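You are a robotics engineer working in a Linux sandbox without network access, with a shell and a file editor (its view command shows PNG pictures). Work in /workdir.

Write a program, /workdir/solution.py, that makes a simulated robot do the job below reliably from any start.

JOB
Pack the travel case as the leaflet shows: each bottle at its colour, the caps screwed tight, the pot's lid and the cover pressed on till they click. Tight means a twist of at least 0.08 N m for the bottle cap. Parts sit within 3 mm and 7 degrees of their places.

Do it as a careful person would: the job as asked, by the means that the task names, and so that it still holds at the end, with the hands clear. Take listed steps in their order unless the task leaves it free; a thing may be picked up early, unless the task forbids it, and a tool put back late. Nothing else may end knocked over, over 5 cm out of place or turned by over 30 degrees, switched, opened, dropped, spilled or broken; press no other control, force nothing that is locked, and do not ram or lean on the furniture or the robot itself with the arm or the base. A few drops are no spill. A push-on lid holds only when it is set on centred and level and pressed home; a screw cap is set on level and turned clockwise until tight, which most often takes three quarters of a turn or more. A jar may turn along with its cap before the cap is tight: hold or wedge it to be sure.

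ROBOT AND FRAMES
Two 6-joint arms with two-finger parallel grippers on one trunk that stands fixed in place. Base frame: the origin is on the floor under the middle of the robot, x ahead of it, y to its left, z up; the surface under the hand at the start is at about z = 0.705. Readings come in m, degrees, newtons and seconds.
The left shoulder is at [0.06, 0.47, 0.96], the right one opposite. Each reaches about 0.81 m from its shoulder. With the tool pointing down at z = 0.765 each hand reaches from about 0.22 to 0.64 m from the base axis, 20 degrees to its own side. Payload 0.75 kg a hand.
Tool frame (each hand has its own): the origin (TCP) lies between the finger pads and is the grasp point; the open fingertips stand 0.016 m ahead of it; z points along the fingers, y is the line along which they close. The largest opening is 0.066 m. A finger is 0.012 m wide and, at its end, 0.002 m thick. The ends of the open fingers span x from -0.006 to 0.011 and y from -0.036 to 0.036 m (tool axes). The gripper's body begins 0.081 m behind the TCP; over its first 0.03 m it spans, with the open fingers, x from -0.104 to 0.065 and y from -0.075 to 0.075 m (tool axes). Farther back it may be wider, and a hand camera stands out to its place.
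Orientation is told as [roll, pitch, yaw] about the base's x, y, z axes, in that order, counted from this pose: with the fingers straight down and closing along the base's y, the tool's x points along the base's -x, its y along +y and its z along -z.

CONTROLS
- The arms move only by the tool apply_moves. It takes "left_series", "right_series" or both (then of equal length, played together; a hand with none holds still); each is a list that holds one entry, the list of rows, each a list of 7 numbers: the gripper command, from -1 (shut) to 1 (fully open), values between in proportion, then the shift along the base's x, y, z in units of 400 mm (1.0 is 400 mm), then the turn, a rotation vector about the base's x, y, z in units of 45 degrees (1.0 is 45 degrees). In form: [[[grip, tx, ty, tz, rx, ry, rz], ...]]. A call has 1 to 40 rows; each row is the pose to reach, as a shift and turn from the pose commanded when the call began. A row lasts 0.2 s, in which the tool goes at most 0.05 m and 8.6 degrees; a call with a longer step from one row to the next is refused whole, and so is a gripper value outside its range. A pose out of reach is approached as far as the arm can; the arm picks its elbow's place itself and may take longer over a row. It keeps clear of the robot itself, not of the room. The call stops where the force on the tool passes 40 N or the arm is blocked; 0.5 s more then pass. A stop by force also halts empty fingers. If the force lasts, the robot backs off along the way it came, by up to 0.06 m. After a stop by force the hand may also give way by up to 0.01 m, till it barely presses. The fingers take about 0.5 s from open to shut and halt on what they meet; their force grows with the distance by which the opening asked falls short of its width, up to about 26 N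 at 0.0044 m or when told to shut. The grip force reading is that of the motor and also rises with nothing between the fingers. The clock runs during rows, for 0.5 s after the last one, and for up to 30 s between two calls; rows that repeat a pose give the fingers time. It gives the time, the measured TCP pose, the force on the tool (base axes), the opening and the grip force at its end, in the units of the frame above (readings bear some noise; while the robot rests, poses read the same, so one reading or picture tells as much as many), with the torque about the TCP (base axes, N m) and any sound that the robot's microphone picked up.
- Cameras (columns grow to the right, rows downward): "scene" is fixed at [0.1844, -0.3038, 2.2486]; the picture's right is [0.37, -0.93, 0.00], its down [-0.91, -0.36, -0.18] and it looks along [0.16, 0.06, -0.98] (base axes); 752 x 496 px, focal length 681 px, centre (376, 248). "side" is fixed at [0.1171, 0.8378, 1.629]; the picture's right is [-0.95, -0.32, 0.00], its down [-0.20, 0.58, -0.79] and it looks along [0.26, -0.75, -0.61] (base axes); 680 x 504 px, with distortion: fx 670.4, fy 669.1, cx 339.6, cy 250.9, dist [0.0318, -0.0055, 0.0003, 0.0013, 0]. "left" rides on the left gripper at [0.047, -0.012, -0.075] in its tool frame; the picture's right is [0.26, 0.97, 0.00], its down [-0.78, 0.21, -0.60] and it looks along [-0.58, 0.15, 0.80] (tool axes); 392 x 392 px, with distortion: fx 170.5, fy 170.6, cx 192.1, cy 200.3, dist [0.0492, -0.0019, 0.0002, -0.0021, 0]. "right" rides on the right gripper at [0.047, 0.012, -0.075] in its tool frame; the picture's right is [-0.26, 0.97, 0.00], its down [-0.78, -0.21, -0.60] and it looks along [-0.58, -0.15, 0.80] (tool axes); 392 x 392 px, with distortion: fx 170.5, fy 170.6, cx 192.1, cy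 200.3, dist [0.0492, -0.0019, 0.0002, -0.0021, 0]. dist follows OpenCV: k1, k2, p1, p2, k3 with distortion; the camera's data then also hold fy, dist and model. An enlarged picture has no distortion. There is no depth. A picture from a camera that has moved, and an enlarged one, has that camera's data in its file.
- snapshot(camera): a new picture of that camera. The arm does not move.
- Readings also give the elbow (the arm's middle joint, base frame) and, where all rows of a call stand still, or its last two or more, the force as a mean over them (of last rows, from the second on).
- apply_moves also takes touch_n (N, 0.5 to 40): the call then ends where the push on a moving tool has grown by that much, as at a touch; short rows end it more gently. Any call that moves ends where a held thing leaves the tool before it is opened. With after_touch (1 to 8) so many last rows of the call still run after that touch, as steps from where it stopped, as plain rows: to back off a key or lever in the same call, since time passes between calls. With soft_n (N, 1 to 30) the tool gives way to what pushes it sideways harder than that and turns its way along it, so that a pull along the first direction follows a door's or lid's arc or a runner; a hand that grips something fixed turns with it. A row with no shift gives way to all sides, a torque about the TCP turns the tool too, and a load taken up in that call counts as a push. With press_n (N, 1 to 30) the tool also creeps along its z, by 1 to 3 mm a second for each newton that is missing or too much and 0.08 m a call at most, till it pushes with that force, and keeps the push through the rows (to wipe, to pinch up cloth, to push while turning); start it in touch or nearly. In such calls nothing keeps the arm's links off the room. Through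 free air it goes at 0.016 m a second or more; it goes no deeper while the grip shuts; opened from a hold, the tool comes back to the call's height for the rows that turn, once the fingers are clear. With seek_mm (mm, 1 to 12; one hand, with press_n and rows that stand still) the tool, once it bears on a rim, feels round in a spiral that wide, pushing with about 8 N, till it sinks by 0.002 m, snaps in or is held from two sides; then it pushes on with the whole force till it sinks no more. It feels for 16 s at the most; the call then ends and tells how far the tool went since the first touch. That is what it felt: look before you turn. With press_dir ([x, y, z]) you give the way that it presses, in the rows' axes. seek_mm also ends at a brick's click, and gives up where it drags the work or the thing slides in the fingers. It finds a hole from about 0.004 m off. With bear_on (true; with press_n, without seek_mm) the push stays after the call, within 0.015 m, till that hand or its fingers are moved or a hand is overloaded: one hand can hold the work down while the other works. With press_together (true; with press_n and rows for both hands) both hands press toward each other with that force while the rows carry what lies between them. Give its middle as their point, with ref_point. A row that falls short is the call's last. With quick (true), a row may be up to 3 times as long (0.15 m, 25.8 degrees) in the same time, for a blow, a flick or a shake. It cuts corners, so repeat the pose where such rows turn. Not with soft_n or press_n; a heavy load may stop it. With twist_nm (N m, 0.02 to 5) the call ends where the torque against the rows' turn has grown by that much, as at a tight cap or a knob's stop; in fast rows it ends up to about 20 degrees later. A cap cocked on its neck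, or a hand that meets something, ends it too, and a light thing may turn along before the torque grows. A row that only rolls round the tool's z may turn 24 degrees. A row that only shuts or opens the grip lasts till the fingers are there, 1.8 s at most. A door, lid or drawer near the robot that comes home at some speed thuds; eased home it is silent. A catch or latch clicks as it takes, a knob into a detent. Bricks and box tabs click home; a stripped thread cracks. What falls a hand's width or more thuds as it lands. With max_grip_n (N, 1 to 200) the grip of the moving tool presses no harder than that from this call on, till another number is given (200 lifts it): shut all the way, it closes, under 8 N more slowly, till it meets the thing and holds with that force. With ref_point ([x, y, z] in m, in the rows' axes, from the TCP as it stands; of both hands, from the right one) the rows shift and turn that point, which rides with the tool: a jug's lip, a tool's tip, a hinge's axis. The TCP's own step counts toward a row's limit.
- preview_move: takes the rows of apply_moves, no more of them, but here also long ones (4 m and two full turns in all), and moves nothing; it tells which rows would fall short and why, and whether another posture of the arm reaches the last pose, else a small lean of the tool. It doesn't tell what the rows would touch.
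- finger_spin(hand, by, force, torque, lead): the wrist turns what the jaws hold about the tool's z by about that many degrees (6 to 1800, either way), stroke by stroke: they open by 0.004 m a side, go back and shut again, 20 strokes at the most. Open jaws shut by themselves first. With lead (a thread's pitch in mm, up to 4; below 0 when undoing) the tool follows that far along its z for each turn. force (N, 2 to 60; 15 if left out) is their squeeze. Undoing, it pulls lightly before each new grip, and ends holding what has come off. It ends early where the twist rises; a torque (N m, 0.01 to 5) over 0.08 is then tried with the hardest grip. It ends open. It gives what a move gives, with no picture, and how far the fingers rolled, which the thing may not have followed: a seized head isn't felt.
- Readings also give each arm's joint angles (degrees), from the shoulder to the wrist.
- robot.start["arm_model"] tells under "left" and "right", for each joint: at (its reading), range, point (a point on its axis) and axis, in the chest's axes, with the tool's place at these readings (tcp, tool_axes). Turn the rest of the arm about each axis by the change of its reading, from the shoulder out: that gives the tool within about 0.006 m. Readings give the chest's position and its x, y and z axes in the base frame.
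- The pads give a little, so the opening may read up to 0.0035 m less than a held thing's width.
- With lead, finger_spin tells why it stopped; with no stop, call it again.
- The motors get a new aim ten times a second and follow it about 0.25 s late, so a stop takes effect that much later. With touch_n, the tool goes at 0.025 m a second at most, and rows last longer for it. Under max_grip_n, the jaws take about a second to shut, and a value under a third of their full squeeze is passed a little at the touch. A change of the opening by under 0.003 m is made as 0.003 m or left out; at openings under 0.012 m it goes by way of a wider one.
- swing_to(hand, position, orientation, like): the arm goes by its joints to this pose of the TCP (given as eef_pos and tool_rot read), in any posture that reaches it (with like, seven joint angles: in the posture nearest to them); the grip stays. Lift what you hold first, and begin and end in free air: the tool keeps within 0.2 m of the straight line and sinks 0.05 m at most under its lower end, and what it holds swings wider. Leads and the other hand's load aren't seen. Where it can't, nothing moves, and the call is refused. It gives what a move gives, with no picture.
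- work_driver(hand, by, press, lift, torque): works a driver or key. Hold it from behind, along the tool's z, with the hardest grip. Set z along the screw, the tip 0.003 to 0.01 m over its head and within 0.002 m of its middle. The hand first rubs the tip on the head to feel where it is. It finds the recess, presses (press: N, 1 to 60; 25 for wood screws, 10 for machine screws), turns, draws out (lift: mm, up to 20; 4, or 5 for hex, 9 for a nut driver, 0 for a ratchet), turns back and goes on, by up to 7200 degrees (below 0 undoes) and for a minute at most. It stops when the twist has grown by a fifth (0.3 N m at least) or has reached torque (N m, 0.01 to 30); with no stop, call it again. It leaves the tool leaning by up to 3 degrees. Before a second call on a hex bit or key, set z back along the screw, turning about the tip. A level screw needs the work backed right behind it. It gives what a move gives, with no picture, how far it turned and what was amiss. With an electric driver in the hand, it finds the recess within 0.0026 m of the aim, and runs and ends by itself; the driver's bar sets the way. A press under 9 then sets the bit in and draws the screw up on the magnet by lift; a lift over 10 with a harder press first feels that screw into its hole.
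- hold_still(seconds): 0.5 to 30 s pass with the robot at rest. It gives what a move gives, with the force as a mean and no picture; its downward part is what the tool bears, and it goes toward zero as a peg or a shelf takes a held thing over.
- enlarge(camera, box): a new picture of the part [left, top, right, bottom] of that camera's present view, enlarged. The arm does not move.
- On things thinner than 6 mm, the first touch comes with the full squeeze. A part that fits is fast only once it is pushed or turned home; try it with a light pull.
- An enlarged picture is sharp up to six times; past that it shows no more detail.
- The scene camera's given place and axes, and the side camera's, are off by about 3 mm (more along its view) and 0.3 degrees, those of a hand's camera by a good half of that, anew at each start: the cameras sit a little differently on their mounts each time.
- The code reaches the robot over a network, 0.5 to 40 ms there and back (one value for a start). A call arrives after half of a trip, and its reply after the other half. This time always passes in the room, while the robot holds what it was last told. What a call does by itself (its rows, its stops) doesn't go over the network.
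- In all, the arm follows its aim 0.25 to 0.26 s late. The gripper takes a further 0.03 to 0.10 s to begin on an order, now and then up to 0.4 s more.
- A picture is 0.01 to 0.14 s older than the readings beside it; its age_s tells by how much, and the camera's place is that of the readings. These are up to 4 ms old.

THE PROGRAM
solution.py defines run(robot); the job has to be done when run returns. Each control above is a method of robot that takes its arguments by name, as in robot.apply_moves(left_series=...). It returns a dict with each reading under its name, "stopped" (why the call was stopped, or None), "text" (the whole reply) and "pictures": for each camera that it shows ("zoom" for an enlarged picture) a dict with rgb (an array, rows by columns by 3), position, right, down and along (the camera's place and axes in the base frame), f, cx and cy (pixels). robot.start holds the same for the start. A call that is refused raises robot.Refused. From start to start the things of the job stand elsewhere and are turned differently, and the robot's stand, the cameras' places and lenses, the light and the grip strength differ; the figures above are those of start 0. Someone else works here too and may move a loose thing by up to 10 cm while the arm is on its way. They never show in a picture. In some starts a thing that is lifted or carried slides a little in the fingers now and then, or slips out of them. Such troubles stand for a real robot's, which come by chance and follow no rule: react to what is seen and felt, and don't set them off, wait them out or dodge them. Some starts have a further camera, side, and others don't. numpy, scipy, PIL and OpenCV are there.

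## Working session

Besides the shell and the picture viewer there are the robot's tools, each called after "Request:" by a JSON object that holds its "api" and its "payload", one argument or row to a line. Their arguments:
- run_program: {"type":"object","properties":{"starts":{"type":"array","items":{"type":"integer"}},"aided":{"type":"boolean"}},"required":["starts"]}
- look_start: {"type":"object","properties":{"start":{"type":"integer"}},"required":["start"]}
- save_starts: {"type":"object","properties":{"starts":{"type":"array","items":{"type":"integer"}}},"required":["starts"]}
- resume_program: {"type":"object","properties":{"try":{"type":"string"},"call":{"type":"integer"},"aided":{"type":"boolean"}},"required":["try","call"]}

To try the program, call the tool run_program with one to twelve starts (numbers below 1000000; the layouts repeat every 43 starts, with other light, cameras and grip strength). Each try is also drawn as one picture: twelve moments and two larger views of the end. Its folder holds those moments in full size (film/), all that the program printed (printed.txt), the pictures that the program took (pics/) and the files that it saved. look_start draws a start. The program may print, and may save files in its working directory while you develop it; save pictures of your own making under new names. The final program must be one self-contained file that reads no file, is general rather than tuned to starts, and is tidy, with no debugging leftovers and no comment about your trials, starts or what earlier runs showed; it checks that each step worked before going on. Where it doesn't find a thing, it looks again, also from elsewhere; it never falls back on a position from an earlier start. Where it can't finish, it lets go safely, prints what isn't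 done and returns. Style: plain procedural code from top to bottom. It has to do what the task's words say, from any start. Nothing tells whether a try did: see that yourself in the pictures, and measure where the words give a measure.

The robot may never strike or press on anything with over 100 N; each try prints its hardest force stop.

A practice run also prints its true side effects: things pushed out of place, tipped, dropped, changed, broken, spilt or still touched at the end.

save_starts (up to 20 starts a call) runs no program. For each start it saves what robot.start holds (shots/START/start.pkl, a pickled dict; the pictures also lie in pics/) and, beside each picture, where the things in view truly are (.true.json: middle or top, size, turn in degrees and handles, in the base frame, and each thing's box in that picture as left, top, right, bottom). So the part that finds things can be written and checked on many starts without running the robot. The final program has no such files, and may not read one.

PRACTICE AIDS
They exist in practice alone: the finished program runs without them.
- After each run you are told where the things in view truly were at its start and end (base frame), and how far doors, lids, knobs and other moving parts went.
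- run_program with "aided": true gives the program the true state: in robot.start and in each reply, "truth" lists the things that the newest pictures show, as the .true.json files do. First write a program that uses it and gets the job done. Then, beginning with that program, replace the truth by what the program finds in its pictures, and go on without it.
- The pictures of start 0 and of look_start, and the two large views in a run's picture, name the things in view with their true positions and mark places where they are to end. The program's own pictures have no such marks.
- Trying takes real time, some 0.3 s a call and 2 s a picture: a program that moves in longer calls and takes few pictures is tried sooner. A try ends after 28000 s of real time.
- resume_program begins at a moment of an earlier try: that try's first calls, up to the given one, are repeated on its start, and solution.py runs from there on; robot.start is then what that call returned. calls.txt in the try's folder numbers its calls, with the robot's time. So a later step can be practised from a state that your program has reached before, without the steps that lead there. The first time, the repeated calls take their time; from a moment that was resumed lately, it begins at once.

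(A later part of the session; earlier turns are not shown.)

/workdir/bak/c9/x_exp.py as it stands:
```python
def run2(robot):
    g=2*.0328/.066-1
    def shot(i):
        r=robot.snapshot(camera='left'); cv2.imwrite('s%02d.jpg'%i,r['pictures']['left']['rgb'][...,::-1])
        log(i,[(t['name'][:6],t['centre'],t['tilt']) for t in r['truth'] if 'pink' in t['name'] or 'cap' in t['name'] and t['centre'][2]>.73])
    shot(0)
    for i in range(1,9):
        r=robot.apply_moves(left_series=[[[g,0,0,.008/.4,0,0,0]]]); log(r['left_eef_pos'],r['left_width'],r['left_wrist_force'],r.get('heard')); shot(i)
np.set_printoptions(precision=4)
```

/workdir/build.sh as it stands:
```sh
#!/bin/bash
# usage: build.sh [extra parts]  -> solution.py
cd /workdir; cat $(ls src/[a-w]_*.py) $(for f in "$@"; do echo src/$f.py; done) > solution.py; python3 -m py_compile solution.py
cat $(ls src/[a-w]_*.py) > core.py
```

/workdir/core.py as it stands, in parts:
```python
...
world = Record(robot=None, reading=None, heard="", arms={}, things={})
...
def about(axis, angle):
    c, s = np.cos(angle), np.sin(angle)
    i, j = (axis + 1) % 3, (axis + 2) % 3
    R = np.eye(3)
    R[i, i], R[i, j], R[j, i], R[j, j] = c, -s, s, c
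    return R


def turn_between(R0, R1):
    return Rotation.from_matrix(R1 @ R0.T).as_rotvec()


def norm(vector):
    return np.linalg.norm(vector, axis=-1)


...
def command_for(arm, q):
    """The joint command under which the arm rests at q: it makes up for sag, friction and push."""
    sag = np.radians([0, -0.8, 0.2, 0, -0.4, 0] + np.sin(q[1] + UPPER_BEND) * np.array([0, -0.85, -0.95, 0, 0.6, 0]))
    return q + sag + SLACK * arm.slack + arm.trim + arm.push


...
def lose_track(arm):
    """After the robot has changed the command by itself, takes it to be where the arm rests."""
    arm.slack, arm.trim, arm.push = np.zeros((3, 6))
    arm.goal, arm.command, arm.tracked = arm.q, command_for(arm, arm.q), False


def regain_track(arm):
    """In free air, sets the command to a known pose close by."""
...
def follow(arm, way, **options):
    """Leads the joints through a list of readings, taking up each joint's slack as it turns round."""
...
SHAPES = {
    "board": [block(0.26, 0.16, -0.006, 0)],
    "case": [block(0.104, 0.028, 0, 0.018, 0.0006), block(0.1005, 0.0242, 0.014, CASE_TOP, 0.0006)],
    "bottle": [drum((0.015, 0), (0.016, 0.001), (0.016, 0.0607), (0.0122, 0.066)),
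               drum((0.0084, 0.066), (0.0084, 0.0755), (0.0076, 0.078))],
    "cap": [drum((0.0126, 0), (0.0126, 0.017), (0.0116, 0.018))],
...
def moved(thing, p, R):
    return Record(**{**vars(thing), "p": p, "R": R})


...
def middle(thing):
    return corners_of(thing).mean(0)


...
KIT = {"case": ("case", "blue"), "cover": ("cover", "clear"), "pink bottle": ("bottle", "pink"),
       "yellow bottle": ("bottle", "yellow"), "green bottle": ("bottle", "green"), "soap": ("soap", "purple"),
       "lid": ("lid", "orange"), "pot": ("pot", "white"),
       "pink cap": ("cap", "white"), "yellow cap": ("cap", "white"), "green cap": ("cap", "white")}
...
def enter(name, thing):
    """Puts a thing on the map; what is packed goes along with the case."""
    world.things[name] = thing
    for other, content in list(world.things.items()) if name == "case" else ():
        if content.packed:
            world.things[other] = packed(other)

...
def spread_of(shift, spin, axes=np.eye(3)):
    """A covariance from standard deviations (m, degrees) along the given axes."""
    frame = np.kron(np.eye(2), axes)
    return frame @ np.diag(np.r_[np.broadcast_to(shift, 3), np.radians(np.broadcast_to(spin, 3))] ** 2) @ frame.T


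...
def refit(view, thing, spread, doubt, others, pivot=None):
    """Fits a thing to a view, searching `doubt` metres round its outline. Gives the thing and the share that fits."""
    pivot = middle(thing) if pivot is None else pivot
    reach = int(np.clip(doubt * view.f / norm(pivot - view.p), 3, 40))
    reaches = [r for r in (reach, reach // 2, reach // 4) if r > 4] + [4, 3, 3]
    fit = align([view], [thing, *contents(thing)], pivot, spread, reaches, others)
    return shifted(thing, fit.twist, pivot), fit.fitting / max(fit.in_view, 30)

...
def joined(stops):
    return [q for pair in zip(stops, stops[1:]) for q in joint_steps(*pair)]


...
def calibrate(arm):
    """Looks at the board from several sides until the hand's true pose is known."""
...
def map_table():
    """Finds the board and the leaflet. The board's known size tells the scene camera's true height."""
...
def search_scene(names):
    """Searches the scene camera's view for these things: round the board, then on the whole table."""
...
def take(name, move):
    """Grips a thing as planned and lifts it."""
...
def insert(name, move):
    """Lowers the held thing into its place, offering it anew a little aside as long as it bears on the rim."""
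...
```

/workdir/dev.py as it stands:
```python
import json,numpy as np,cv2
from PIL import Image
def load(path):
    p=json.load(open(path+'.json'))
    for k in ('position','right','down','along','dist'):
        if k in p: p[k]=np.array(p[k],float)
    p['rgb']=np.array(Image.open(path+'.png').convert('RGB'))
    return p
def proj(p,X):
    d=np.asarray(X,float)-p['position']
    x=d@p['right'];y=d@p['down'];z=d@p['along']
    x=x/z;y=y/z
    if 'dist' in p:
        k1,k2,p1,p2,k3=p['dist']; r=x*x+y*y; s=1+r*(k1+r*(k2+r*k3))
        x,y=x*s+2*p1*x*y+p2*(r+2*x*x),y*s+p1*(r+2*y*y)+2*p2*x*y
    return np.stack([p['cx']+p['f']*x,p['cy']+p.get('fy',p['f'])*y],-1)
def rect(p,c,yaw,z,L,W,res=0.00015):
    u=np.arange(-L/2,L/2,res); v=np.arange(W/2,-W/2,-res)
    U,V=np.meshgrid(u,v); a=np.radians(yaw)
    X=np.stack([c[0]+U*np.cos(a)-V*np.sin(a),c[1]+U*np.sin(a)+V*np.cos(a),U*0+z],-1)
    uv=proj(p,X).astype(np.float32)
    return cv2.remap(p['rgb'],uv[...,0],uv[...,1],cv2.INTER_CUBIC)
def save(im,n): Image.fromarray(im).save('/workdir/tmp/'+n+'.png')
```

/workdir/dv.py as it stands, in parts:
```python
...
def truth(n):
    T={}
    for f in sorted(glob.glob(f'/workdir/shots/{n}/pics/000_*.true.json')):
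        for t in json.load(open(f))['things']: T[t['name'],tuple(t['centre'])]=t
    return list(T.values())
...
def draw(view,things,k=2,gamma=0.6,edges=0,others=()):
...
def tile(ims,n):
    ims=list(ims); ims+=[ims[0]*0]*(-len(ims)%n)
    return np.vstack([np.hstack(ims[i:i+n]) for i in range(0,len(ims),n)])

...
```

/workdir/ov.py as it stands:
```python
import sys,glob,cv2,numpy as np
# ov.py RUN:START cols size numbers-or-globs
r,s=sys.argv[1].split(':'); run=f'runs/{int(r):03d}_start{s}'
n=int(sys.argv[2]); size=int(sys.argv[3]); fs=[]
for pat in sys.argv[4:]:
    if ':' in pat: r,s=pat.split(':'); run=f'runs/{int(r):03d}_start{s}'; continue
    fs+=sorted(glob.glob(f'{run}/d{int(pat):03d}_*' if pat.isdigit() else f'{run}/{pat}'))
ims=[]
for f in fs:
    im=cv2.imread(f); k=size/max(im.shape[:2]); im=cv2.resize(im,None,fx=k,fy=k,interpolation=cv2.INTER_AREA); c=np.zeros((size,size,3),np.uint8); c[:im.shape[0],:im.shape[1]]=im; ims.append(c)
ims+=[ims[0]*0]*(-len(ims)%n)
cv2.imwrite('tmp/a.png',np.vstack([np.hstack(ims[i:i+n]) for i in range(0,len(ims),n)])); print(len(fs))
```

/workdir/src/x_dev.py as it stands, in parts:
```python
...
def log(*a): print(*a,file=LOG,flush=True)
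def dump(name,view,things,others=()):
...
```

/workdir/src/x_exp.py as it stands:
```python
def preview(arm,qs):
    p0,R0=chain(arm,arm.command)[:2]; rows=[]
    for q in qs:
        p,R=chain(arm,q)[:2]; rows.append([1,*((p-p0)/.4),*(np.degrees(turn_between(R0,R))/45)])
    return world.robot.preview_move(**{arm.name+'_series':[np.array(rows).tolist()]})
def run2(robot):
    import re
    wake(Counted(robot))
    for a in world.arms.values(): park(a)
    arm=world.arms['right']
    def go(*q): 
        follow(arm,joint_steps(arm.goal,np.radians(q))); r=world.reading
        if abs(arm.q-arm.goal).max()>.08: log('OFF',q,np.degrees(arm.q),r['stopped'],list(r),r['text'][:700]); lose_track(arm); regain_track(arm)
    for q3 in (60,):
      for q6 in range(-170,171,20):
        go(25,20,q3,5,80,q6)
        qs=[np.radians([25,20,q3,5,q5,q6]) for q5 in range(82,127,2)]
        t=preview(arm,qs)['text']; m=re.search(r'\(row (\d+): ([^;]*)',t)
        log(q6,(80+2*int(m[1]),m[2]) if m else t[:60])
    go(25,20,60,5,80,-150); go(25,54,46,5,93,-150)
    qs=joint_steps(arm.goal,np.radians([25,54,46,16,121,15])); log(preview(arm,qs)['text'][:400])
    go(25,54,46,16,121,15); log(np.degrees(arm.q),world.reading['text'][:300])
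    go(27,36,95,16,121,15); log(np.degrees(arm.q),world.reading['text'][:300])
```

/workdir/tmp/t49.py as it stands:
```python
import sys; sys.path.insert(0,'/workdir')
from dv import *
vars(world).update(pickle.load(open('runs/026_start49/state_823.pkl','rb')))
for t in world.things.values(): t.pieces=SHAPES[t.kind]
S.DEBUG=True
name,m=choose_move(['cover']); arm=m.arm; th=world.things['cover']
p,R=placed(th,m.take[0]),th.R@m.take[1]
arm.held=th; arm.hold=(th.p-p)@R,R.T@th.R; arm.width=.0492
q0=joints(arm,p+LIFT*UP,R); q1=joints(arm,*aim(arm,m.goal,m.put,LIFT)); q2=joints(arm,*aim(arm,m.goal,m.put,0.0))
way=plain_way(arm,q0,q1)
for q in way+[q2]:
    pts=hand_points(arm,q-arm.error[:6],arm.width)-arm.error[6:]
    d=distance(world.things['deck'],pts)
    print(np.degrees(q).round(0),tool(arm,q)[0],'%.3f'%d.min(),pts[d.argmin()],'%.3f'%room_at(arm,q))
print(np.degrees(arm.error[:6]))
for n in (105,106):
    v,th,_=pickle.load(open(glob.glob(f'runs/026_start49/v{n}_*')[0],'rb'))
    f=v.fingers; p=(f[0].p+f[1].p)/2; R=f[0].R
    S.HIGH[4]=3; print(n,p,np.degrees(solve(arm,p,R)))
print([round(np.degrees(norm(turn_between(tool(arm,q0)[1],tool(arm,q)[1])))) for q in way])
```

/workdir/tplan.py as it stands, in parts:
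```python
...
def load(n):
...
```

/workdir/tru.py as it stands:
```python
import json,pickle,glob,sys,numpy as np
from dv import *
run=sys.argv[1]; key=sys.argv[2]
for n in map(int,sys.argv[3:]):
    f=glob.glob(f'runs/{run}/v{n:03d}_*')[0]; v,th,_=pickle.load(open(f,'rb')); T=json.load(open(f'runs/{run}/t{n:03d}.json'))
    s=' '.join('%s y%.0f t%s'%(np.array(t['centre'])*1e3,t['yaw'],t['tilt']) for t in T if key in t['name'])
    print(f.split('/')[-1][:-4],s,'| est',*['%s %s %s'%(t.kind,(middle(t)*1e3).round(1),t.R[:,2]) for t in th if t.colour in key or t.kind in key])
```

Request:
{"api": "run_program", "payload": {
  "starts": [49]
}}

```text
start 49: the program ran to its end; ended at 64 s after 47 calls; force stops 0; side effects: none; picture: runs/029_start49/film.png
truly, at the start (base frame, m): travel case middle [0.359, -0.186, 0.726], turned -90.0 degrees; pink travel bottle middle [0.41, 0.07, 0.75], turned -30.0 degrees; yellow travel bottle middle [0.455, -0.029, 0.75], turned -158.0 degrees; green travel bottle middle [0.386, 0.007, 0.75], turned 145.0 degrees; travel cream pot middle [0.261, -0.281, 0.729], turned -111.0 degrees; guest soap middle [0.248, -0.126, 0.739], turned 61.0 degrees; bottle cap middle [0.282, -0.057, 0.72], turned 150.0 degrees; bottle cap middle [0.213, -0.011, 0.72], turned 37.0 degrees; bottle cap middle [0.278, 0.068, 0.72], turned 98.0 degrees; pot lid middle [0.202, -0.413, 0.717], turned 124.0 degrees; clear case cover middle [0.489, -0.226, 0.739], turned 85.0 degrees; travel kit board middle [0.354, -0.186, 0.708], turned -90.0 degrees; cotton wipe middle [0.64, -0.383, 0.707], its own corners [[0.599, -0.433, 0.706], [0.664, -0.44, 0.708], [0.68, -0.333, 0.706], [0.615, -0.326, 0.707]], 100% lying open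; travel case leaflet middle [0.362, -0.691, 0.838], turned -108.0 degrees; cotton wipe middle [0.676, -0.503, 0.726], its own corners [[0.68, -0.546, 0.724], [0.713, -0.488, 0.724], [0.714, -0.485, 0.726], [0.682, -0.543, 0.727]], 57% lying open
truly, at the end (base frame, m): travel case middle [0.359, -0.186, 0.726], turned -90.0 degrees; pink travel bottle middle [0.41, 0.07, 0.75], turned -30.0 degrees; yellow travel bottle middle [0.455, -0.029, 0.75], turned -158.0 degrees; green travel bottle middle [0.386, 0.007, 0.75], turned 145.0 degrees; travel cream pot middle [0.261, -0.281, 0.729], turned -111.0 degrees; guest soap middle [0.248, -0.126, 0.739], turned 61.0 degrees; bottle cap middle [0.282, -0.057, 0.72], turned 150.0 degrees; bottle cap middle [0.213, -0.011, 0.72], turned 37.0 degrees; bottle cap middle [0.278, 0.068, 0.72], turned 98.0 degrees; pot lid middle [0.202, -0.413, 0.717], turned 124.0 degrees; clear case cover middle [0.489, -0.226, 0.739], turned 85.0 degrees; travel kit board middle [0.354, -0.186, 0.708], turned -90.0 degrees; travel case leaflet middle [0.362, -0.691, 0.838], turned -108.0 degrees; cotton wipe middle [0.64, -0.383, 0.707], its own corners [[0.599, -0.433, 0.706], [0.664, -0.44, 0.708], [0.68, -0.333, 0.706], [0.615, -0.326, 0.707]], 100% lying open
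```

```bash
cd /workdir && cut -c1-1100 runs/029_start49/log.txt
```

```text
-170 every row is in reach
-150 every row is in reach
-130 every row is in reach
-110 every row is in reach
-90 every row is in reach
-70 every row is in reach
-50 every row is in reach
-30 every row is in reach
-10 every row is in reach
10 every row is in reach
30 every row is in reach
50 every row is in reach
70 every row is in reach
90 every row is in reach
110 every row is in reach
130 every row is in reach
150 every row is in reach
170 every row is in reach
every row is in reach
[ 25.1  54.4  45.4  16.  120.9  15. ] time_s: 61.4
left_eef_pos: [0.2855, 0.5662, 1.1501]
left_tool_rot: [-0.1, -0.6, 23.0]
left_wrist_force: [0.9, 0.3, 0.8]
left_moment: [-0.06, -0.02, 0.02]
left_width: 0.066
left_grip_force: 0.1
left_joint angles: [-23.2, -19.4, 0.0, 92.6, 0.1, 106.4, -0.2]
left_elbow: [0.0202, 0.453, 1.2632]
right_ee
[ 27.   35.8  94.7  15.9 120.9  15. ] time_s: 63.9
left_eef_pos: [0.2855, 0.5662, 1.1502]
left_tool_rot: [-0.1, -0.6, 23.0]
left_wrist_force: [1.0, 0.5, 0.3]
left_moment: [0.02, 0.05, 0.04]
left_width: 0.066
left_grip_force: 0.2
left_joint angles: [-23.2, -19.5, 0.0, 92.6, 0.1, 106.4, -0.2]
left_elbow: [0.0202, 0.453, 1.2632]
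right_eef_
```

```bash
cd /workdir && python3 - <<'F'
s=open('src/x_exp.py').read()
s=s[:s.index("    for q3 in (60,):")]+'''    def run_way(stops):
        qs=joined([arm.goal]+[np.radians(q) for q in stops]); log('PREV',preview(arm,[command_for(arm,q) for q in qs[:40]])['text'][:300])
        follow(arm,qs); r=world.reading; log(np.degrees(arm.q),r['time_s'],r['stopped'],[k for k in r if not k.startswith(('left_','right_'))])
        lose_track(arm); regain_track(arm)
    inner=world.robot.r.apply_moves
    class Spy(Counted):
        def apply_moves(s,**kw):
            r=inner(**kw); t=[l for l in r['text'].split('\\n') if not re.match('left_|right_|chest|time',l)]
            if t: log('  SAYS',len(list(kw.values())[0][0]),r['time_s'],t)
            return r
    world.robot=Spy(robot)
    for q3 in (35,30,40):
        go(25,20,60,5,80,-150); go(25,54,46,5,93,-150)
        run_way([(25,52,q3,5,105,-148),(25,52,q3,16,121,15),(27,36,95,16,121,15),(27,41,95,16,117,14)])
'''
open('src/x_exp.py','w').write(s)
F
./build.sh x_dev x_exp
```

```text
(no output)
```

Request:
{"api": "run_program", "payload": {
  "starts": [49]
}}

```text
start 49: the program ran to its end; ended at 79 s after 22 calls; force stops 0; side effects: none; picture: runs/030_start49/film.png
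truly, at the start (base frame, m): travel case middle [0.359, -0.186, 0.726], turned -90.0 degrees; pink travel bottle middle [0.41, 0.07, 0.75], turned -30.0 degrees; yellow travel bottle middle [0.455, -0.029, 0.75], turned -158.0 degrees; green travel bottle middle [0.386, 0.007, 0.75], turned 145.0 degrees; travel cream pot middle [0.261, -0.281, 0.729], turned -111.0 degrees; guest soap middle [0.248, -0.126, 0.739], turned 61.0 degrees; bottle cap middle [0.282, -0.057, 0.72], turned 150.0 degrees; bottle cap middle [0.213, -0.011, 0.72], turned 37.0 degrees; bottle cap middle [0.278, 0.068, 0.72], turned 98.0 degrees; pot lid middle [0.202, -0.413, 0.717], turned 124.0 degrees; clear case cover middle [0.489, -0.226, 0.739], turned 85.0 degrees; travel kit board middle [0.354, -0.186, 0.708], turned -90.0 degrees; cotton wipe middle [0.64, -0.383, 0.707], its own corners [[0.599, -0.433, 0.706], [0.664, -0.44, 0.708], [0.68, -0.333, 0.706], [0.615, -0.326, 0.707]], 100% lying open; travel case leaflet middle [0.362, -0.691, 0.838], turned -108.0 degrees; cotton wipe middle [0.676, -0.503, 0.726], its own corners [[0.68, -0.546, 0.724], [0.713, -0.488, 0.724], [0.714, -0.485, 0.726], [0.682, -0.543, 0.727]], 57% lying open
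truly, at the end (base frame, m): travel case middle [0.359, -0.186, 0.726], turned -90.0 degrees; pink travel bottle middle [0.41, 0.07, 0.75], turned -30.0 degrees; yellow travel bottle middle [0.455, -0.029, 0.75], turned -158.0 degrees; green travel bottle middle [0.386, 0.007, 0.75], turned 145.0 degrees; travel cream pot middle [0.261, -0.281, 0.729], turned -111.0 degrees; guest soap middle [0.248, -0.126, 0.739], turned 61.0 degrees; bottle cap middle [0.282, -0.057, 0.72], turned 150.0 degrees; bottle cap middle [0.213, -0.011, 0.72], turned 37.0 degrees; bottle cap middle [0.278, 0.068, 0.72], turned 98.0 degrees; pot lid middle [0.202, -0.413, 0.717], turned 124.0 degrees; clear case cover middle [0.489, -0.226, 0.739], turned 85.0 degrees; travel kit board middle [0.354, -0.186, 0.708], turned -90.0 degrees; travel case leaflet middle [0.362, -0.691, 0.838], turned -108.0 degrees; cotton wipe middle [0.64, -0.383, 0.707], its own corners [[0.599, -0.433, 0.706], [0.664, -0.44, 0.708], [0.68, -0.333, 0.706], [0.615, -0.326, 0.707]], 100% lying open
```

```bash
cd /workdir && cut -c1-700 runs/030_start49/log.txt
```

```text
  SAYS 40 20.0 ["right joints allow a turn about the tool's z of: [300.0, -40.0]"]
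  SAYS 5 21.5 ["right joints allow a turn about the tool's z of: [320.0, -20.0]"]
  SAYS 10 24.0 ["right joints allow a turn about the tool's z of: [320.0, -20.0]"]
PREV every row is in reach
  SAYS 40 32.6 ["right joints allow a turn about the tool's z of: [160.0, -180.0]"]
[ 27.   40.4  94.9  15.9 116.9  14.2] 32.6 None ['stopped', 'text', 'time_s', "right joints allow a turn about the tool's z of", 'chest position', 'chest axes', 'pictures']
  SAYS 40 41.9 ["right joints allow a turn about the tool's z of: [290.0, -50.0]"]
  SAYS 9 44.3 ["right joints allow a turn about the tool's z of: [320.0, -20.0]"]
  SAYS 11 47.0 ["right joints allow a turn about the tool's z of: [320.0, -20.0]"]
PREV every row is in reach
  SAYS 40 55.6 ["right joints allow a turn about the tool's z of: [160.0, -180.0]"]
[ 27.   40.7  94.7  15.8 117.1  14. ] 55.6 None ['stopped', 'text', 'time_s', "right joints allow a turn about the tool's z of", 'chest position', 'chest axes', 'pictures']
  SAYS 40 64.9 ["right joints allow a turn about the tool's z of: [290.0, -50.0]"]
  SAYS 9 67.3 ["right joints allow a turn about the tool's z of: [320.0, -20.0]"]
  SAYS 11 70.0 ["right joints allow a turn about the tool's z of: [320.0, -20.0]"]
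PREV every row is in reach
  SAYS 38 78.2 ["right joints allow a turn about the tool's z of: [160.0, -180.0]"]
[ 27.   40.6  94.7  15.9 117.1  14.3] 78.2 None ['stopped', 'text', 'time_s', "right joints allow a turn about the tool's z of", 'chest position', 'chest axes', 'pictures']
```

```bash
cd /workdir && cat >> tmp/t49.py <<'F'
pickle.dump((m.take,m.put,m.goal.p,m.goal.R,th.p,th.R,way),open('tmp/m49.pkl','wb'))
F
OMP_NUM_THREADS=1 python3 tmp/t49.py >/dev/null; python3 - <<'F'
s=open('/workdir/src/x_exp.py').read()
s=s[:s.index("    for q3 in (35,30,40):")]+'''    tk,put,gp,gR,tp,tR,way=pickle.load(open('/workdir/tmp/m49.pkl','rb'))
    map_table(); search_scene(list(KIT)); calibrate(arm)
    c=world.things['cover']; log(c.p,tp,c.R,tR); enter('cover',moved(c,tp,tR))
    take('cover',Record(arm=arm,take=tk,width=.05,swing=0))
    for k in range(2):
        log('PREV',preview(arm,[command_for(arm,q) for q in way[:40]])['text'][:400])
        follow(arm,way[:41]); log(np.degrees(arm.q),world.reading['stopped'],world.reading['right_wrist_force'])
        lose_track(arm); regain_track(arm)
        follow(arm,joined([arm.goal,way[7],way[3]])); log('back',np.degrees(arm.q))
'''
open('/workdir/src/x_exp.py','w').write(s)
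F
./build.sh x_dev x_exp
```

```text
Traceback (most recent call last):
  File "/workdir/tmp/t49.py", line 21, in <module>
    pickle.dump((m.take,m.put,m.goal.p,m.goal.R,th.p,th.R,way),open('tmp/m49.pkl','wb'))
                                                ^^^^
AttributeError: 'list' object has no attribute 'p'
```

Request:
{"api": "run_program", "payload": {
  "starts": [49]
}}

```text
start 49: the program ran to its end; ended at 12 s after 4 calls; force stops 0; side effects: none; picture: runs/031_start49/film.png
truly, at the start (base frame, m): travel case middle [0.359, -0.186, 0.726], turned -90.0 degrees; pink travel bottle middle [0.41, 0.07, 0.75], turned -30.0 degrees; yellow travel bottle middle [0.455, -0.029, 0.75], turned -158.0 degrees; green travel bottle middle [0.386, 0.007, 0.75], turned 145.0 degrees; travel cream pot middle [0.261, -0.281, 0.729], turned -111.0 degrees; guest soap middle [0.248, -0.126, 0.739], turned 61.0 degrees; bottle cap middle [0.282, -0.057, 0.72], turned 150.0 degrees; bottle cap middle [0.213, -0.011, 0.72], turned 37.0 degrees; bottle cap middle [0.278, 0.068, 0.72], turned 98.0 degrees; pot lid middle [0.202, -0.413, 0.717], turned 124.0 degrees; clear case cover middle [0.489, -0.226, 0.739], turned 85.0 degrees; travel kit board middle [0.354, -0.186, 0.708], turned -90.0 degrees; cotton wipe middle [0.64, -0.383, 0.707], its own corners [[0.599, -0.433, 0.706], [0.664, -0.44, 0.708], [0.68, -0.333, 0.706], [0.615, -0.326, 0.707]], 100% lying open; travel case leaflet middle [0.362, -0.691, 0.838], turned -108.0 degrees; cotton wipe middle [0.676, -0.503, 0.726], its own corners [[0.68, -0.546, 0.724], [0.713, -0.488, 0.724], [0.714, -0.485, 0.726], [0.682, -0.543, 0.727]], 57% lying open
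truly, at the end (base frame, m): travel case middle [0.359, -0.186, 0.726], turned -90.0 degrees; pink travel bottle middle [0.41, 0.07, 0.75], turned -30.0 degrees; yellow travel bottle middle [0.455, -0.029, 0.75], turned -158.0 degrees; green travel bottle middle [0.386, 0.007, 0.75], turned 145.0 degrees; travel cream pot middle [0.261, -0.281, 0.729], turned -111.0 degrees; guest soap middle [0.248, -0.126, 0.739], turned 61.0 degrees; bottle cap middle [0.282, -0.057, 0.72], turned 150.0 degrees; bottle cap middle [0.213, -0.011, 0.72], turned 37.0 degrees; bottle cap middle [0.278, 0.068, 0.72], turned 98.0 degrees; pot lid middle [0.202, -0.413, 0.717], turned 124.0 degrees; clear case cover middle [0.489, -0.226, 0.739], turned 85.0 degrees; travel case leaflet middle [0.362, -0.691, 0.838], turned -108.0 degrees
CRASH run2(robot)
         ~~~~^^^^^^^
  File "solution.py", line 1766, in run2
    tk,put,gp,gR,tp,tR,way=pickle.load(open('/workdir/tmp/m49.pkl','rb'))
                                       ~~~~^^^^^^^^^^^^^^^^^^^^^^^^^^^^^
FileNotFoundError: [Errno 2] No such file or directory: '/workdir/tmp/m49.pkl'
```

```bash
cd /workdir && grep -v guess runs/031_start49/log.txt | grep -v "SAYS.*allow a turn[^,]*, [-0-9.]*\]\"\]$" | cut -c1-700 | tail -30; grep SAYS runs/031_start49/log.txt | tail -6 | cut -c1-300
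```

```text
Traceback (most recent call last):
  File "solution.py", line 1732, in run
    try: run2(robot)
         ~~~~^^^^^^^
  File "solution.py", line 1766, in run2
    tk,put,gp,gR,tp,tR,way=pickle.load(open('/workdir/tmp/m49.pkl','rb'))
                                       ~~~~^^^^^^^^^^^^^^^^^^^^^^^^^^^^^
FileNotFoundError: [Errno 2] No such file or directory: '/workdir/tmp/m49.pkl'
```

```bash
cd /workdir && sed -i "s/m.goal.R,th.p,th.R,way/m.goal.R,world.things['cover'].p,world.things['cover'].R,way/" tmp/t49.py && OMP_NUM_THREADS=1 python3 tmp/t49.py | tail -1 | cut -c1-80; ls -la tmp/m49.pkl
```

```text
[0, 0, 0, 0, 0, 0, 0, 0, 7, 13, 20, 27, 34, 40, 47, 54, 60, 67, 74, 80, 87, 93, 
-rw-r--r-- 1 agent agent 4327 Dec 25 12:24 tmp/m49.pkl
```

Request:
{"api": "run_program", "payload": {
  "starts": [49]
}}

```text
start 49: the program ran to its end; ended at 108 s after 88 calls; force stops 0; side effects: tc cover is still touched; picture: runs/032_start49/film.png
truly, at the start (base frame, m): travel case middle [0.359, -0.186, 0.726], turned -90.0 degrees; pink travel bottle middle [0.41, 0.07, 0.75], turned -30.0 degrees; yellow travel bottle middle [0.455, -0.029, 0.75], turned -158.0 degrees; green travel bottle middle [0.386, 0.007, 0.75], turned 145.0 degrees; travel cream pot middle [0.261, -0.281, 0.729], turned -111.0 degrees; guest soap middle [0.248, -0.126, 0.739], turned 61.0 degrees; bottle cap middle [0.282, -0.057, 0.72], turned 150.0 degrees; bottle cap middle [0.213, -0.011, 0.72], turned 37.0 degrees; bottle cap middle [0.278, 0.068, 0.72], turned 98.0 degrees; pot lid middle [0.202, -0.413, 0.717], turned 124.0 degrees; clear case cover middle [0.489, -0.226, 0.739], turned 85.0 degrees; travel kit board middle [0.354, -0.186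, 0.708], turned -90.0 degrees; cotton wipe middle [0.64, -0.383, 0.707], its own corners [[0.599, -0.433, 0.706], [0.664, -0.44, 0.708], [0.68, -0.333, 0.706], [0.615, -0.326, 0.707]], 100% lying open; travel case leaflet middle [0.362, -0.691, 0.838], turned -108.0 degrees; cotton wipe middle [0.676, -0.503, 0.726], its own corners [[0.68, -0.546, 0.724], [0.713, -0.488, 0.724], [0.714, -0.485, 0.726], [0.682, -0.543, 0.727]], 57% lying open
truly, at the end (base frame, m): travel case middle [0.359, -0.186, 0.726], turned -90.0 degrees; pink travel bottle middle [0.41, 0.07, 0.75], turned -30.0 degrees; yellow travel bottle middle [0.455, -0.029, 0.75], turned -158.0 degrees; green travel bottle middle [0.386, 0.007, 0.75], turned 145.0 degrees; travel cream pot middle [0.261, -0.281, 0.729], turned -111.0 degrees; guest soap middle [0.248, -0.126, 0.739], turned 61.0 degrees; bottle cap middle [0.282, -0.057, 0.72], turned 150.0 degrees; bottle cap middle [0.213, -0.011, 0.72], turned 37.0 degrees; bottle cap middle [0.278, 0.068, 0.72], turned 98.0 degrees; pot lid middle [0.202, -0.413, 0.717], turned 124.0 degrees; clear case cover middle [0.49, -0.226, 0.839], turned 84.0 degrees; travel kit board middle [0.354, -0.186, 0.708], turned -90.0 degrees; cotton wipe middle [0.64, -0.383, 0.707], its own corners [[0.599, -0.433, 0.706], [0.664, -0.44, 0.708], [0.68, -0.333, 0.706], [0.615, -0.326, 0.707]], 100% lying open; clear plastic bag middle [0.799, -0.316, 0.711], its own corners [[0.907, -0.245, 0.708], [0.78, -0.188, 0.708], [0.695, -0.385, 0.712], [0.817, -0.44, 0.715]], 100% lying open; cotton wipe middle [0.676, -0.503, 0.726], its own corners [[0.68, -0.546, 0.724], [0.713, -0.488, 0.724], [0.714, -0.485, 0.726], [0.682, -0.543, 0.727]], 57% lying open;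 cotton wipe middle [0.672, -0.501, 0.721], its own corners [[0.667, -0.459, 0.721], [0.635, -0.517, 0.72], [0.634, -0.519, 0.722], [0.666, -0.461, 0.724]], 57% lying open
```

```bash
cd /workdir && grep -v guess runs/032_start49/log.txt | grep -v "SAYS.*allow a turn[^,]*, [-0-9.]*\]\"\]$" | cut -c1-700 | tail -30; grep SAYS runs/032_start49/log.txt | tail -6 | cut -c1-300
```

```text
[ 0.4 -0.2  0.7] [ 0.4 -0.2  0.7] [[ 0.1 -0.   1. ]
 [ 1.   0.  -0.1]
 [-0.   1.   0. ]] [[ 0.1 -0.   1. ]
 [ 1.   0.  -0.1]
 [-0.   1.   0. ]]
look cover [0.7 0.  0.1] [-0. -0.  0.] 0.81
   [1]
 at        t72 z38.1 [ 0.3 -0.2  1.4] [-0.  -0.1 -0. ] Fz2 Mz0.01 w66.0 
 shut      t73 z37.8 [ 0.7 -0.5  1.7] [-0.  -0.1 -0.1] Fz3 Mz-0.01 w49.2 
 lifted    t74 z59.5 [ 2.9 -1.1  5.1] [ 0.2 -0.6 -0.3] Fz-6 Mz0.01 w49.2 
held cover [-0.1  0.  -1.1] [-0.4  0.2  0. ] 0.93
   [2]
PREV every row is in reach
[ 27.1  36.   94.7  16.6 121.1  15.6] None [9.5, 4.0, -5.0]
back [  25.2   53.6   46.     4.7   92.8 -149.6]
PREV every row is in reach
[ 27.3  35.5  94.8  16.6 121.1  15.6] None [9.2, 3.5, -5.3]
back [  25.1   53.4   46.3    4.7   92.4 -149.4]
  SAYS 40 83.2 ["right joints allow a turn about the tool's z of: [160.0, -190.0]"]
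  SAYS 1 83.9 ["right joints allow a turn about the tool's z of: [160.0, -190.0]"]
  SAYS 29 91.0 ["right joints allow a turn about the tool's z of: [320.0, -20.0]"]
  SAYS 40 99.6 ["right joints allow a turn about the tool's z of: [160.0, -190.0]"]
  SAYS 3 100.7 ["right joints allow a turn about the tool's z of: [160.0, -190.0]"]
  SAYS 29 107.8 ["right joints allow a turn about the tool's z of: [320.0, -20.0]"]
```

```bash
cd /workdir && ls runs/026_start49/ | grep -v "^[dvt][0-9]\|^state"; ls runs/026_start49/pics | wc -l; ls runs/026_start49/pics | tail -12; python3 - <<'F'
import numpy as np
np.set_printoptions(precision=1,suppress=True,linewidth=200)
import pickle,sys
sys.path.insert(0,'/workdir')
from dv import *
import glob
w=pickle.load(open('runs/026_start49/state_823.pkl','rb'))
for n,t in w['things'].items(): print(n,t.p,t.packed)
F
diff <(sed -n '/^def play/,/^def lose_track/p;/^def travel/,/^def glide/p' runs/026_start49/solution.py) <(sed -n '/^def play/,/^def lose_track/p;/^def travel/,/^def glide/p' core.py)
```

```text
calls.txt
film
film.png
k.txt
log.txt
pics
printed.txt
solution.py
2170
990_zoom.json
990_zoom.png
991_zoom.json
991_zoom.png
992_zoom.json
992_zoom.png
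993_zoom.json
993_zoom.png
998_zoom.json
998_zoom.png
999_zoom.json
999_zoom.png
deck [0.   0.   0.83] False
board [ 0.36 -0.19  0.71] False
leaflet [ 0.36 -0.69  0.71] False
case [ 0.35 -0.19  0.71] False
cover [ 0.44 -0.22  0.74] False
pink bottle [ 0.35 -0.11  0.72] True
yellow bottle [ 0.35 -0.15  0.72] True
green bottle [ 0.35 -0.19  0.72] True
soap [ 0.35 -0.27  0.72] True
pink cap [ 0.35 -0.11  0.78] True
yellow cap [ 0.35 -0.15  0.78] True
green cap [ 0.35 -0.19  0.78] True
lid [ 0.35 -0.23  0.76] True
pot [ 0.35 -0.23  0.73] True
```

```bash
cd /workdir && ls runs/026_start49/pics | sed 's/^[0-9]*_//' | sort | uniq -c; ls runs/026_start49/pics | sort -n | awk -F_ '$1>=835 && $1<=852' | grep json | tr '\n' ' '; cat runs/026_start49/pics/841_zoom.json | head -c 600
```

```text
      6 left.json
      6 left.png
      6 right.json
      6 right.png
      2 scene.json
      2 scene.png
      1 side.json
      1 side.png
   1070 zoom.json
   1070 zoom.pngcat: runs/026_start49/pics/841_zoom.json: No such file or directory
```

```bash
cd /workdir && python3 ov.py 26:53 3 520 140 26:71 107 26:49 102 110 26:46 "d*_cover.jpg" && grep -h "look cover" runs/026_start*/log.txt | awk '{print $NF}' | tr '\n' ' '
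```

```text
9
0.82 0.85 0.93 0.96 0.99 0.84 0.82 0.47 0.96 0.96 0.35 0.64 0.98 0.98 0.94 0.33 0.38 0.40 0.24 0.49 0.46 0.59 0.57 0.58 0.99 0.96 0.94 0.86 1.00 0.65 0.85 0.45 0.98 0.83 0.98 0.98 0.96 0.84 0.69 0.81 0.88 0.32 0.49 0.36 0.34 0.58 0.57 0.53 0.37 0.43 0.60 0.40 
```

View /workdir/tmp/a.png

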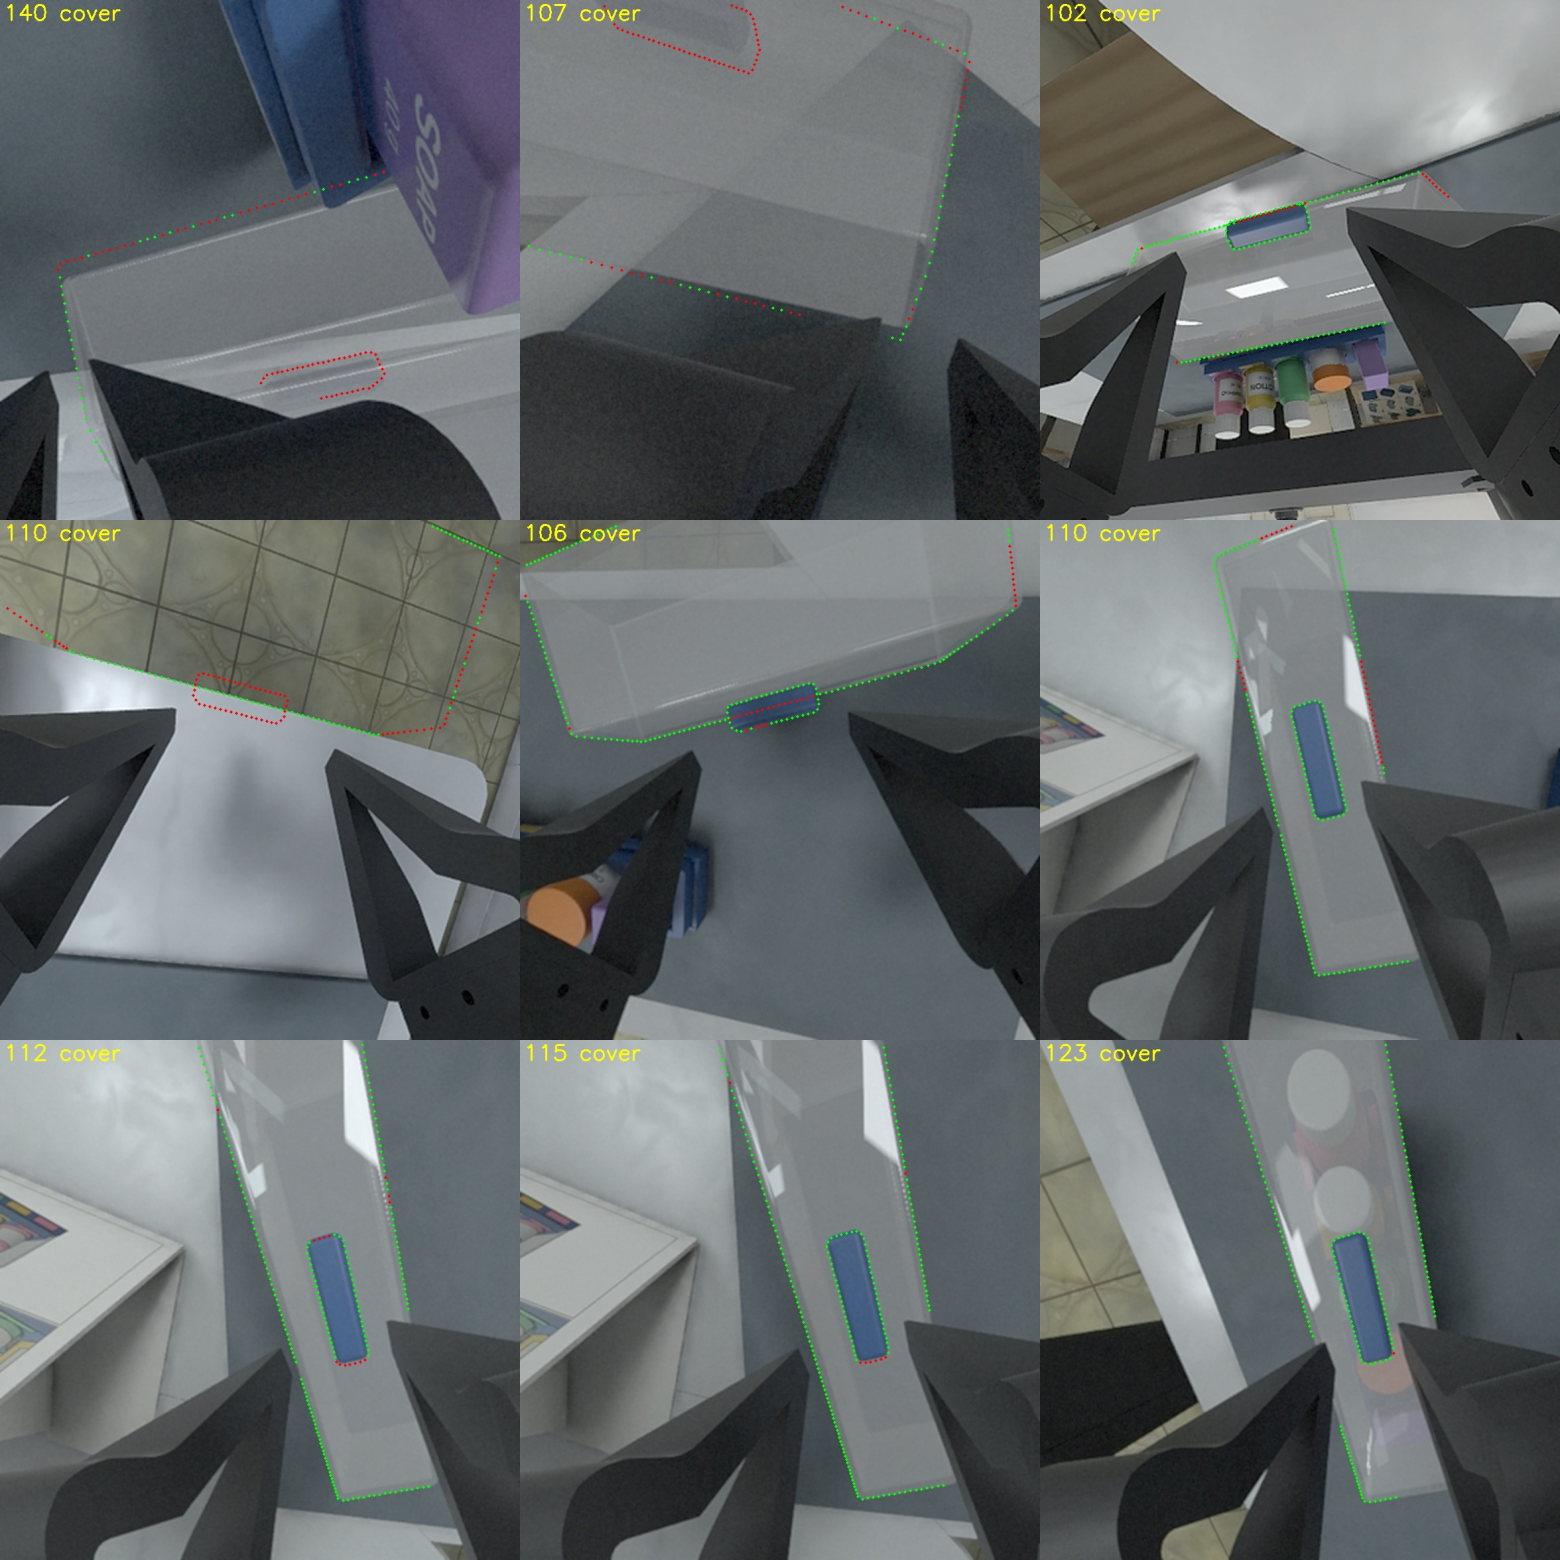

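```bash
cd /workdir && python3 tru.py 026_start53 cover 140; python3 tru.py 026_start71 cover 107; python3 - <<'F'
import sys; sys.path.insert(0,'/workdir')
from dv import *
for n in range(30):
    T=truth(n); b=[t for t in T if 'board' in t['name']][0]; c=[t for t in T if 'cover' in t['name']]
    if not c: continue
    c=c[0]; d=(np.array(c['centre'])-b['centre'])@about(2,np.radians(b['yaw']))
    print(n,(d*1e3).round(),c['tilt'],round(c['yaw']-b['yaw']),end=' | ')
F
```

```text
v140_cover [567. -68. 739.] y103 t90 | est cover [565.7 -74.1 738.8] [ 0.98  0.2  -0.  ]
v107_cover [585. -94. 738.] y26 t91 | est cover [585.2 -92.3 732.8] [ 0.42 -0.91 -0.  ]
0 [ 37. 140.  31.] 90 192 | 1 [175. 103.  31.] 90 -8 | 2 [135. 118.  51.] 0 0 | 3 [ 64. 125.  31.] 90 18 | 4 [101. 147.  31.] 90 9 | 5 [136. 118.  51.] 0 0 | 6 [ 40. 135.  31.] 90 175 | 7 [141. 140.  31.] 90 34 | 8 [131. 149.  31.] 90 183 | 9 [101. 138.  31.] 90 185 | 10 [ 39. 115.  31.] 90 194 | 11 [121. 161.  31.] 98 188 | 12 [ 20. 144.  31.] 90 216 | 13 [110. 145.  31.] 90 28 | 14 [148. 155.  31.] 90 222 | 15 [ 39. 130.  31.] 90 171 | 16 [ 51. 142.  31.] 90 173 | 17 [ 83. 147.  31.] 90 26 | 18 [110. 131.  31.] 90 36 | 19 [140. 102.  31.] 90 173 | 20 [186. 103.  31.] 90 260 | 21 [135. 119.  51.] 0 0 | 22 [151. 157.  31.] 90 67 | 23 [136. 118.  51.] 0 0 | 24 [ 72. 175.  30.] 90 82 | 25 [135. 118.  51.] 0 0 | 26 [123. 160.  31.] 90 83 | 27 [ 93. 138.  31.] 90 3 | 28 [124. 179.  30.] 91 116 | 29 [ 46. 158.  31.] 90 245 | 
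```

```bash
cd /workdir && cat > tmp/tc.py <<'F'
import sys; sys.path.insert(0,'/workdir')
from dv import *
def loadv(run,n):
    v,th,ot=pickle.load(open(glob.glob(f'/workdir/runs/{run}/v{n:03d}_*')[0],'rb')); v.image=v.image.astype(np.float32)
    for t in [*th,*ot]: t.pieces=SHAPES[t.kind]
    world.things={t.kind+str(i) if t.kind not in('board','case') else t.kind:t for i,t in enumerate(ot) if not t.packed}
    return v,th[0],ot
if __name__=='__main__':
  ims=[]
  for run,n in (('026_start53',140),('026_start71',107)):
    v,t,ot=loadv(run,n); print(v.f,norm(v.p-middle(t)),v.image.shape)
    for sp,d in ((spread_of([.005,.005,.0008],[.01,.01,2.7]),.005),(spread_of([.005,.005,.003],[1.5,1.5,2.7]),.005),(spread_of([.005,.005,.003],[1.5,1.5,2.7]),.01)):
        f,s=refit(v,t,sp,d,ot); print(round(s,2),(middle(f)-middle(t))*1e3,np.degrees(turn_between(t.R,f.R)))
        ims.append(cv2.resize(draw(v,[f],2,edges=3,others=ot),(520,520),interpolation=cv2.INTER_AREA))
  cv2.imwrite('/workdir/tmp/a.png',tile(ims,3)[...,::-1])
F
OMP_NUM_THREADS=1 python3 tmp/tc.py
```

```text
305.2 0.19491605262596806 (392, 392, 3)
0.34 [-0.36  0.22  0.1 ] [-0.   -0.    0.42]
0.3 [-1.36  0.02  0.75] [-0.1  -0.03  0.26]
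0.59 [-0.17 -0.2   7.77] [ 0.5  -2.36 -0.25]
282.8 0.19171558577780867 (392, 392, 3)
0.42 [ 1.07 -1.41 -0.07] [-0.   0.   2.2]
0.48 [ 1.31 -4.05 -5.6 ] [-0.72  1.24  1.57]
0.51 [ 0.81 -2.34 -1.82] [-0.94  1.6   1.42]
```

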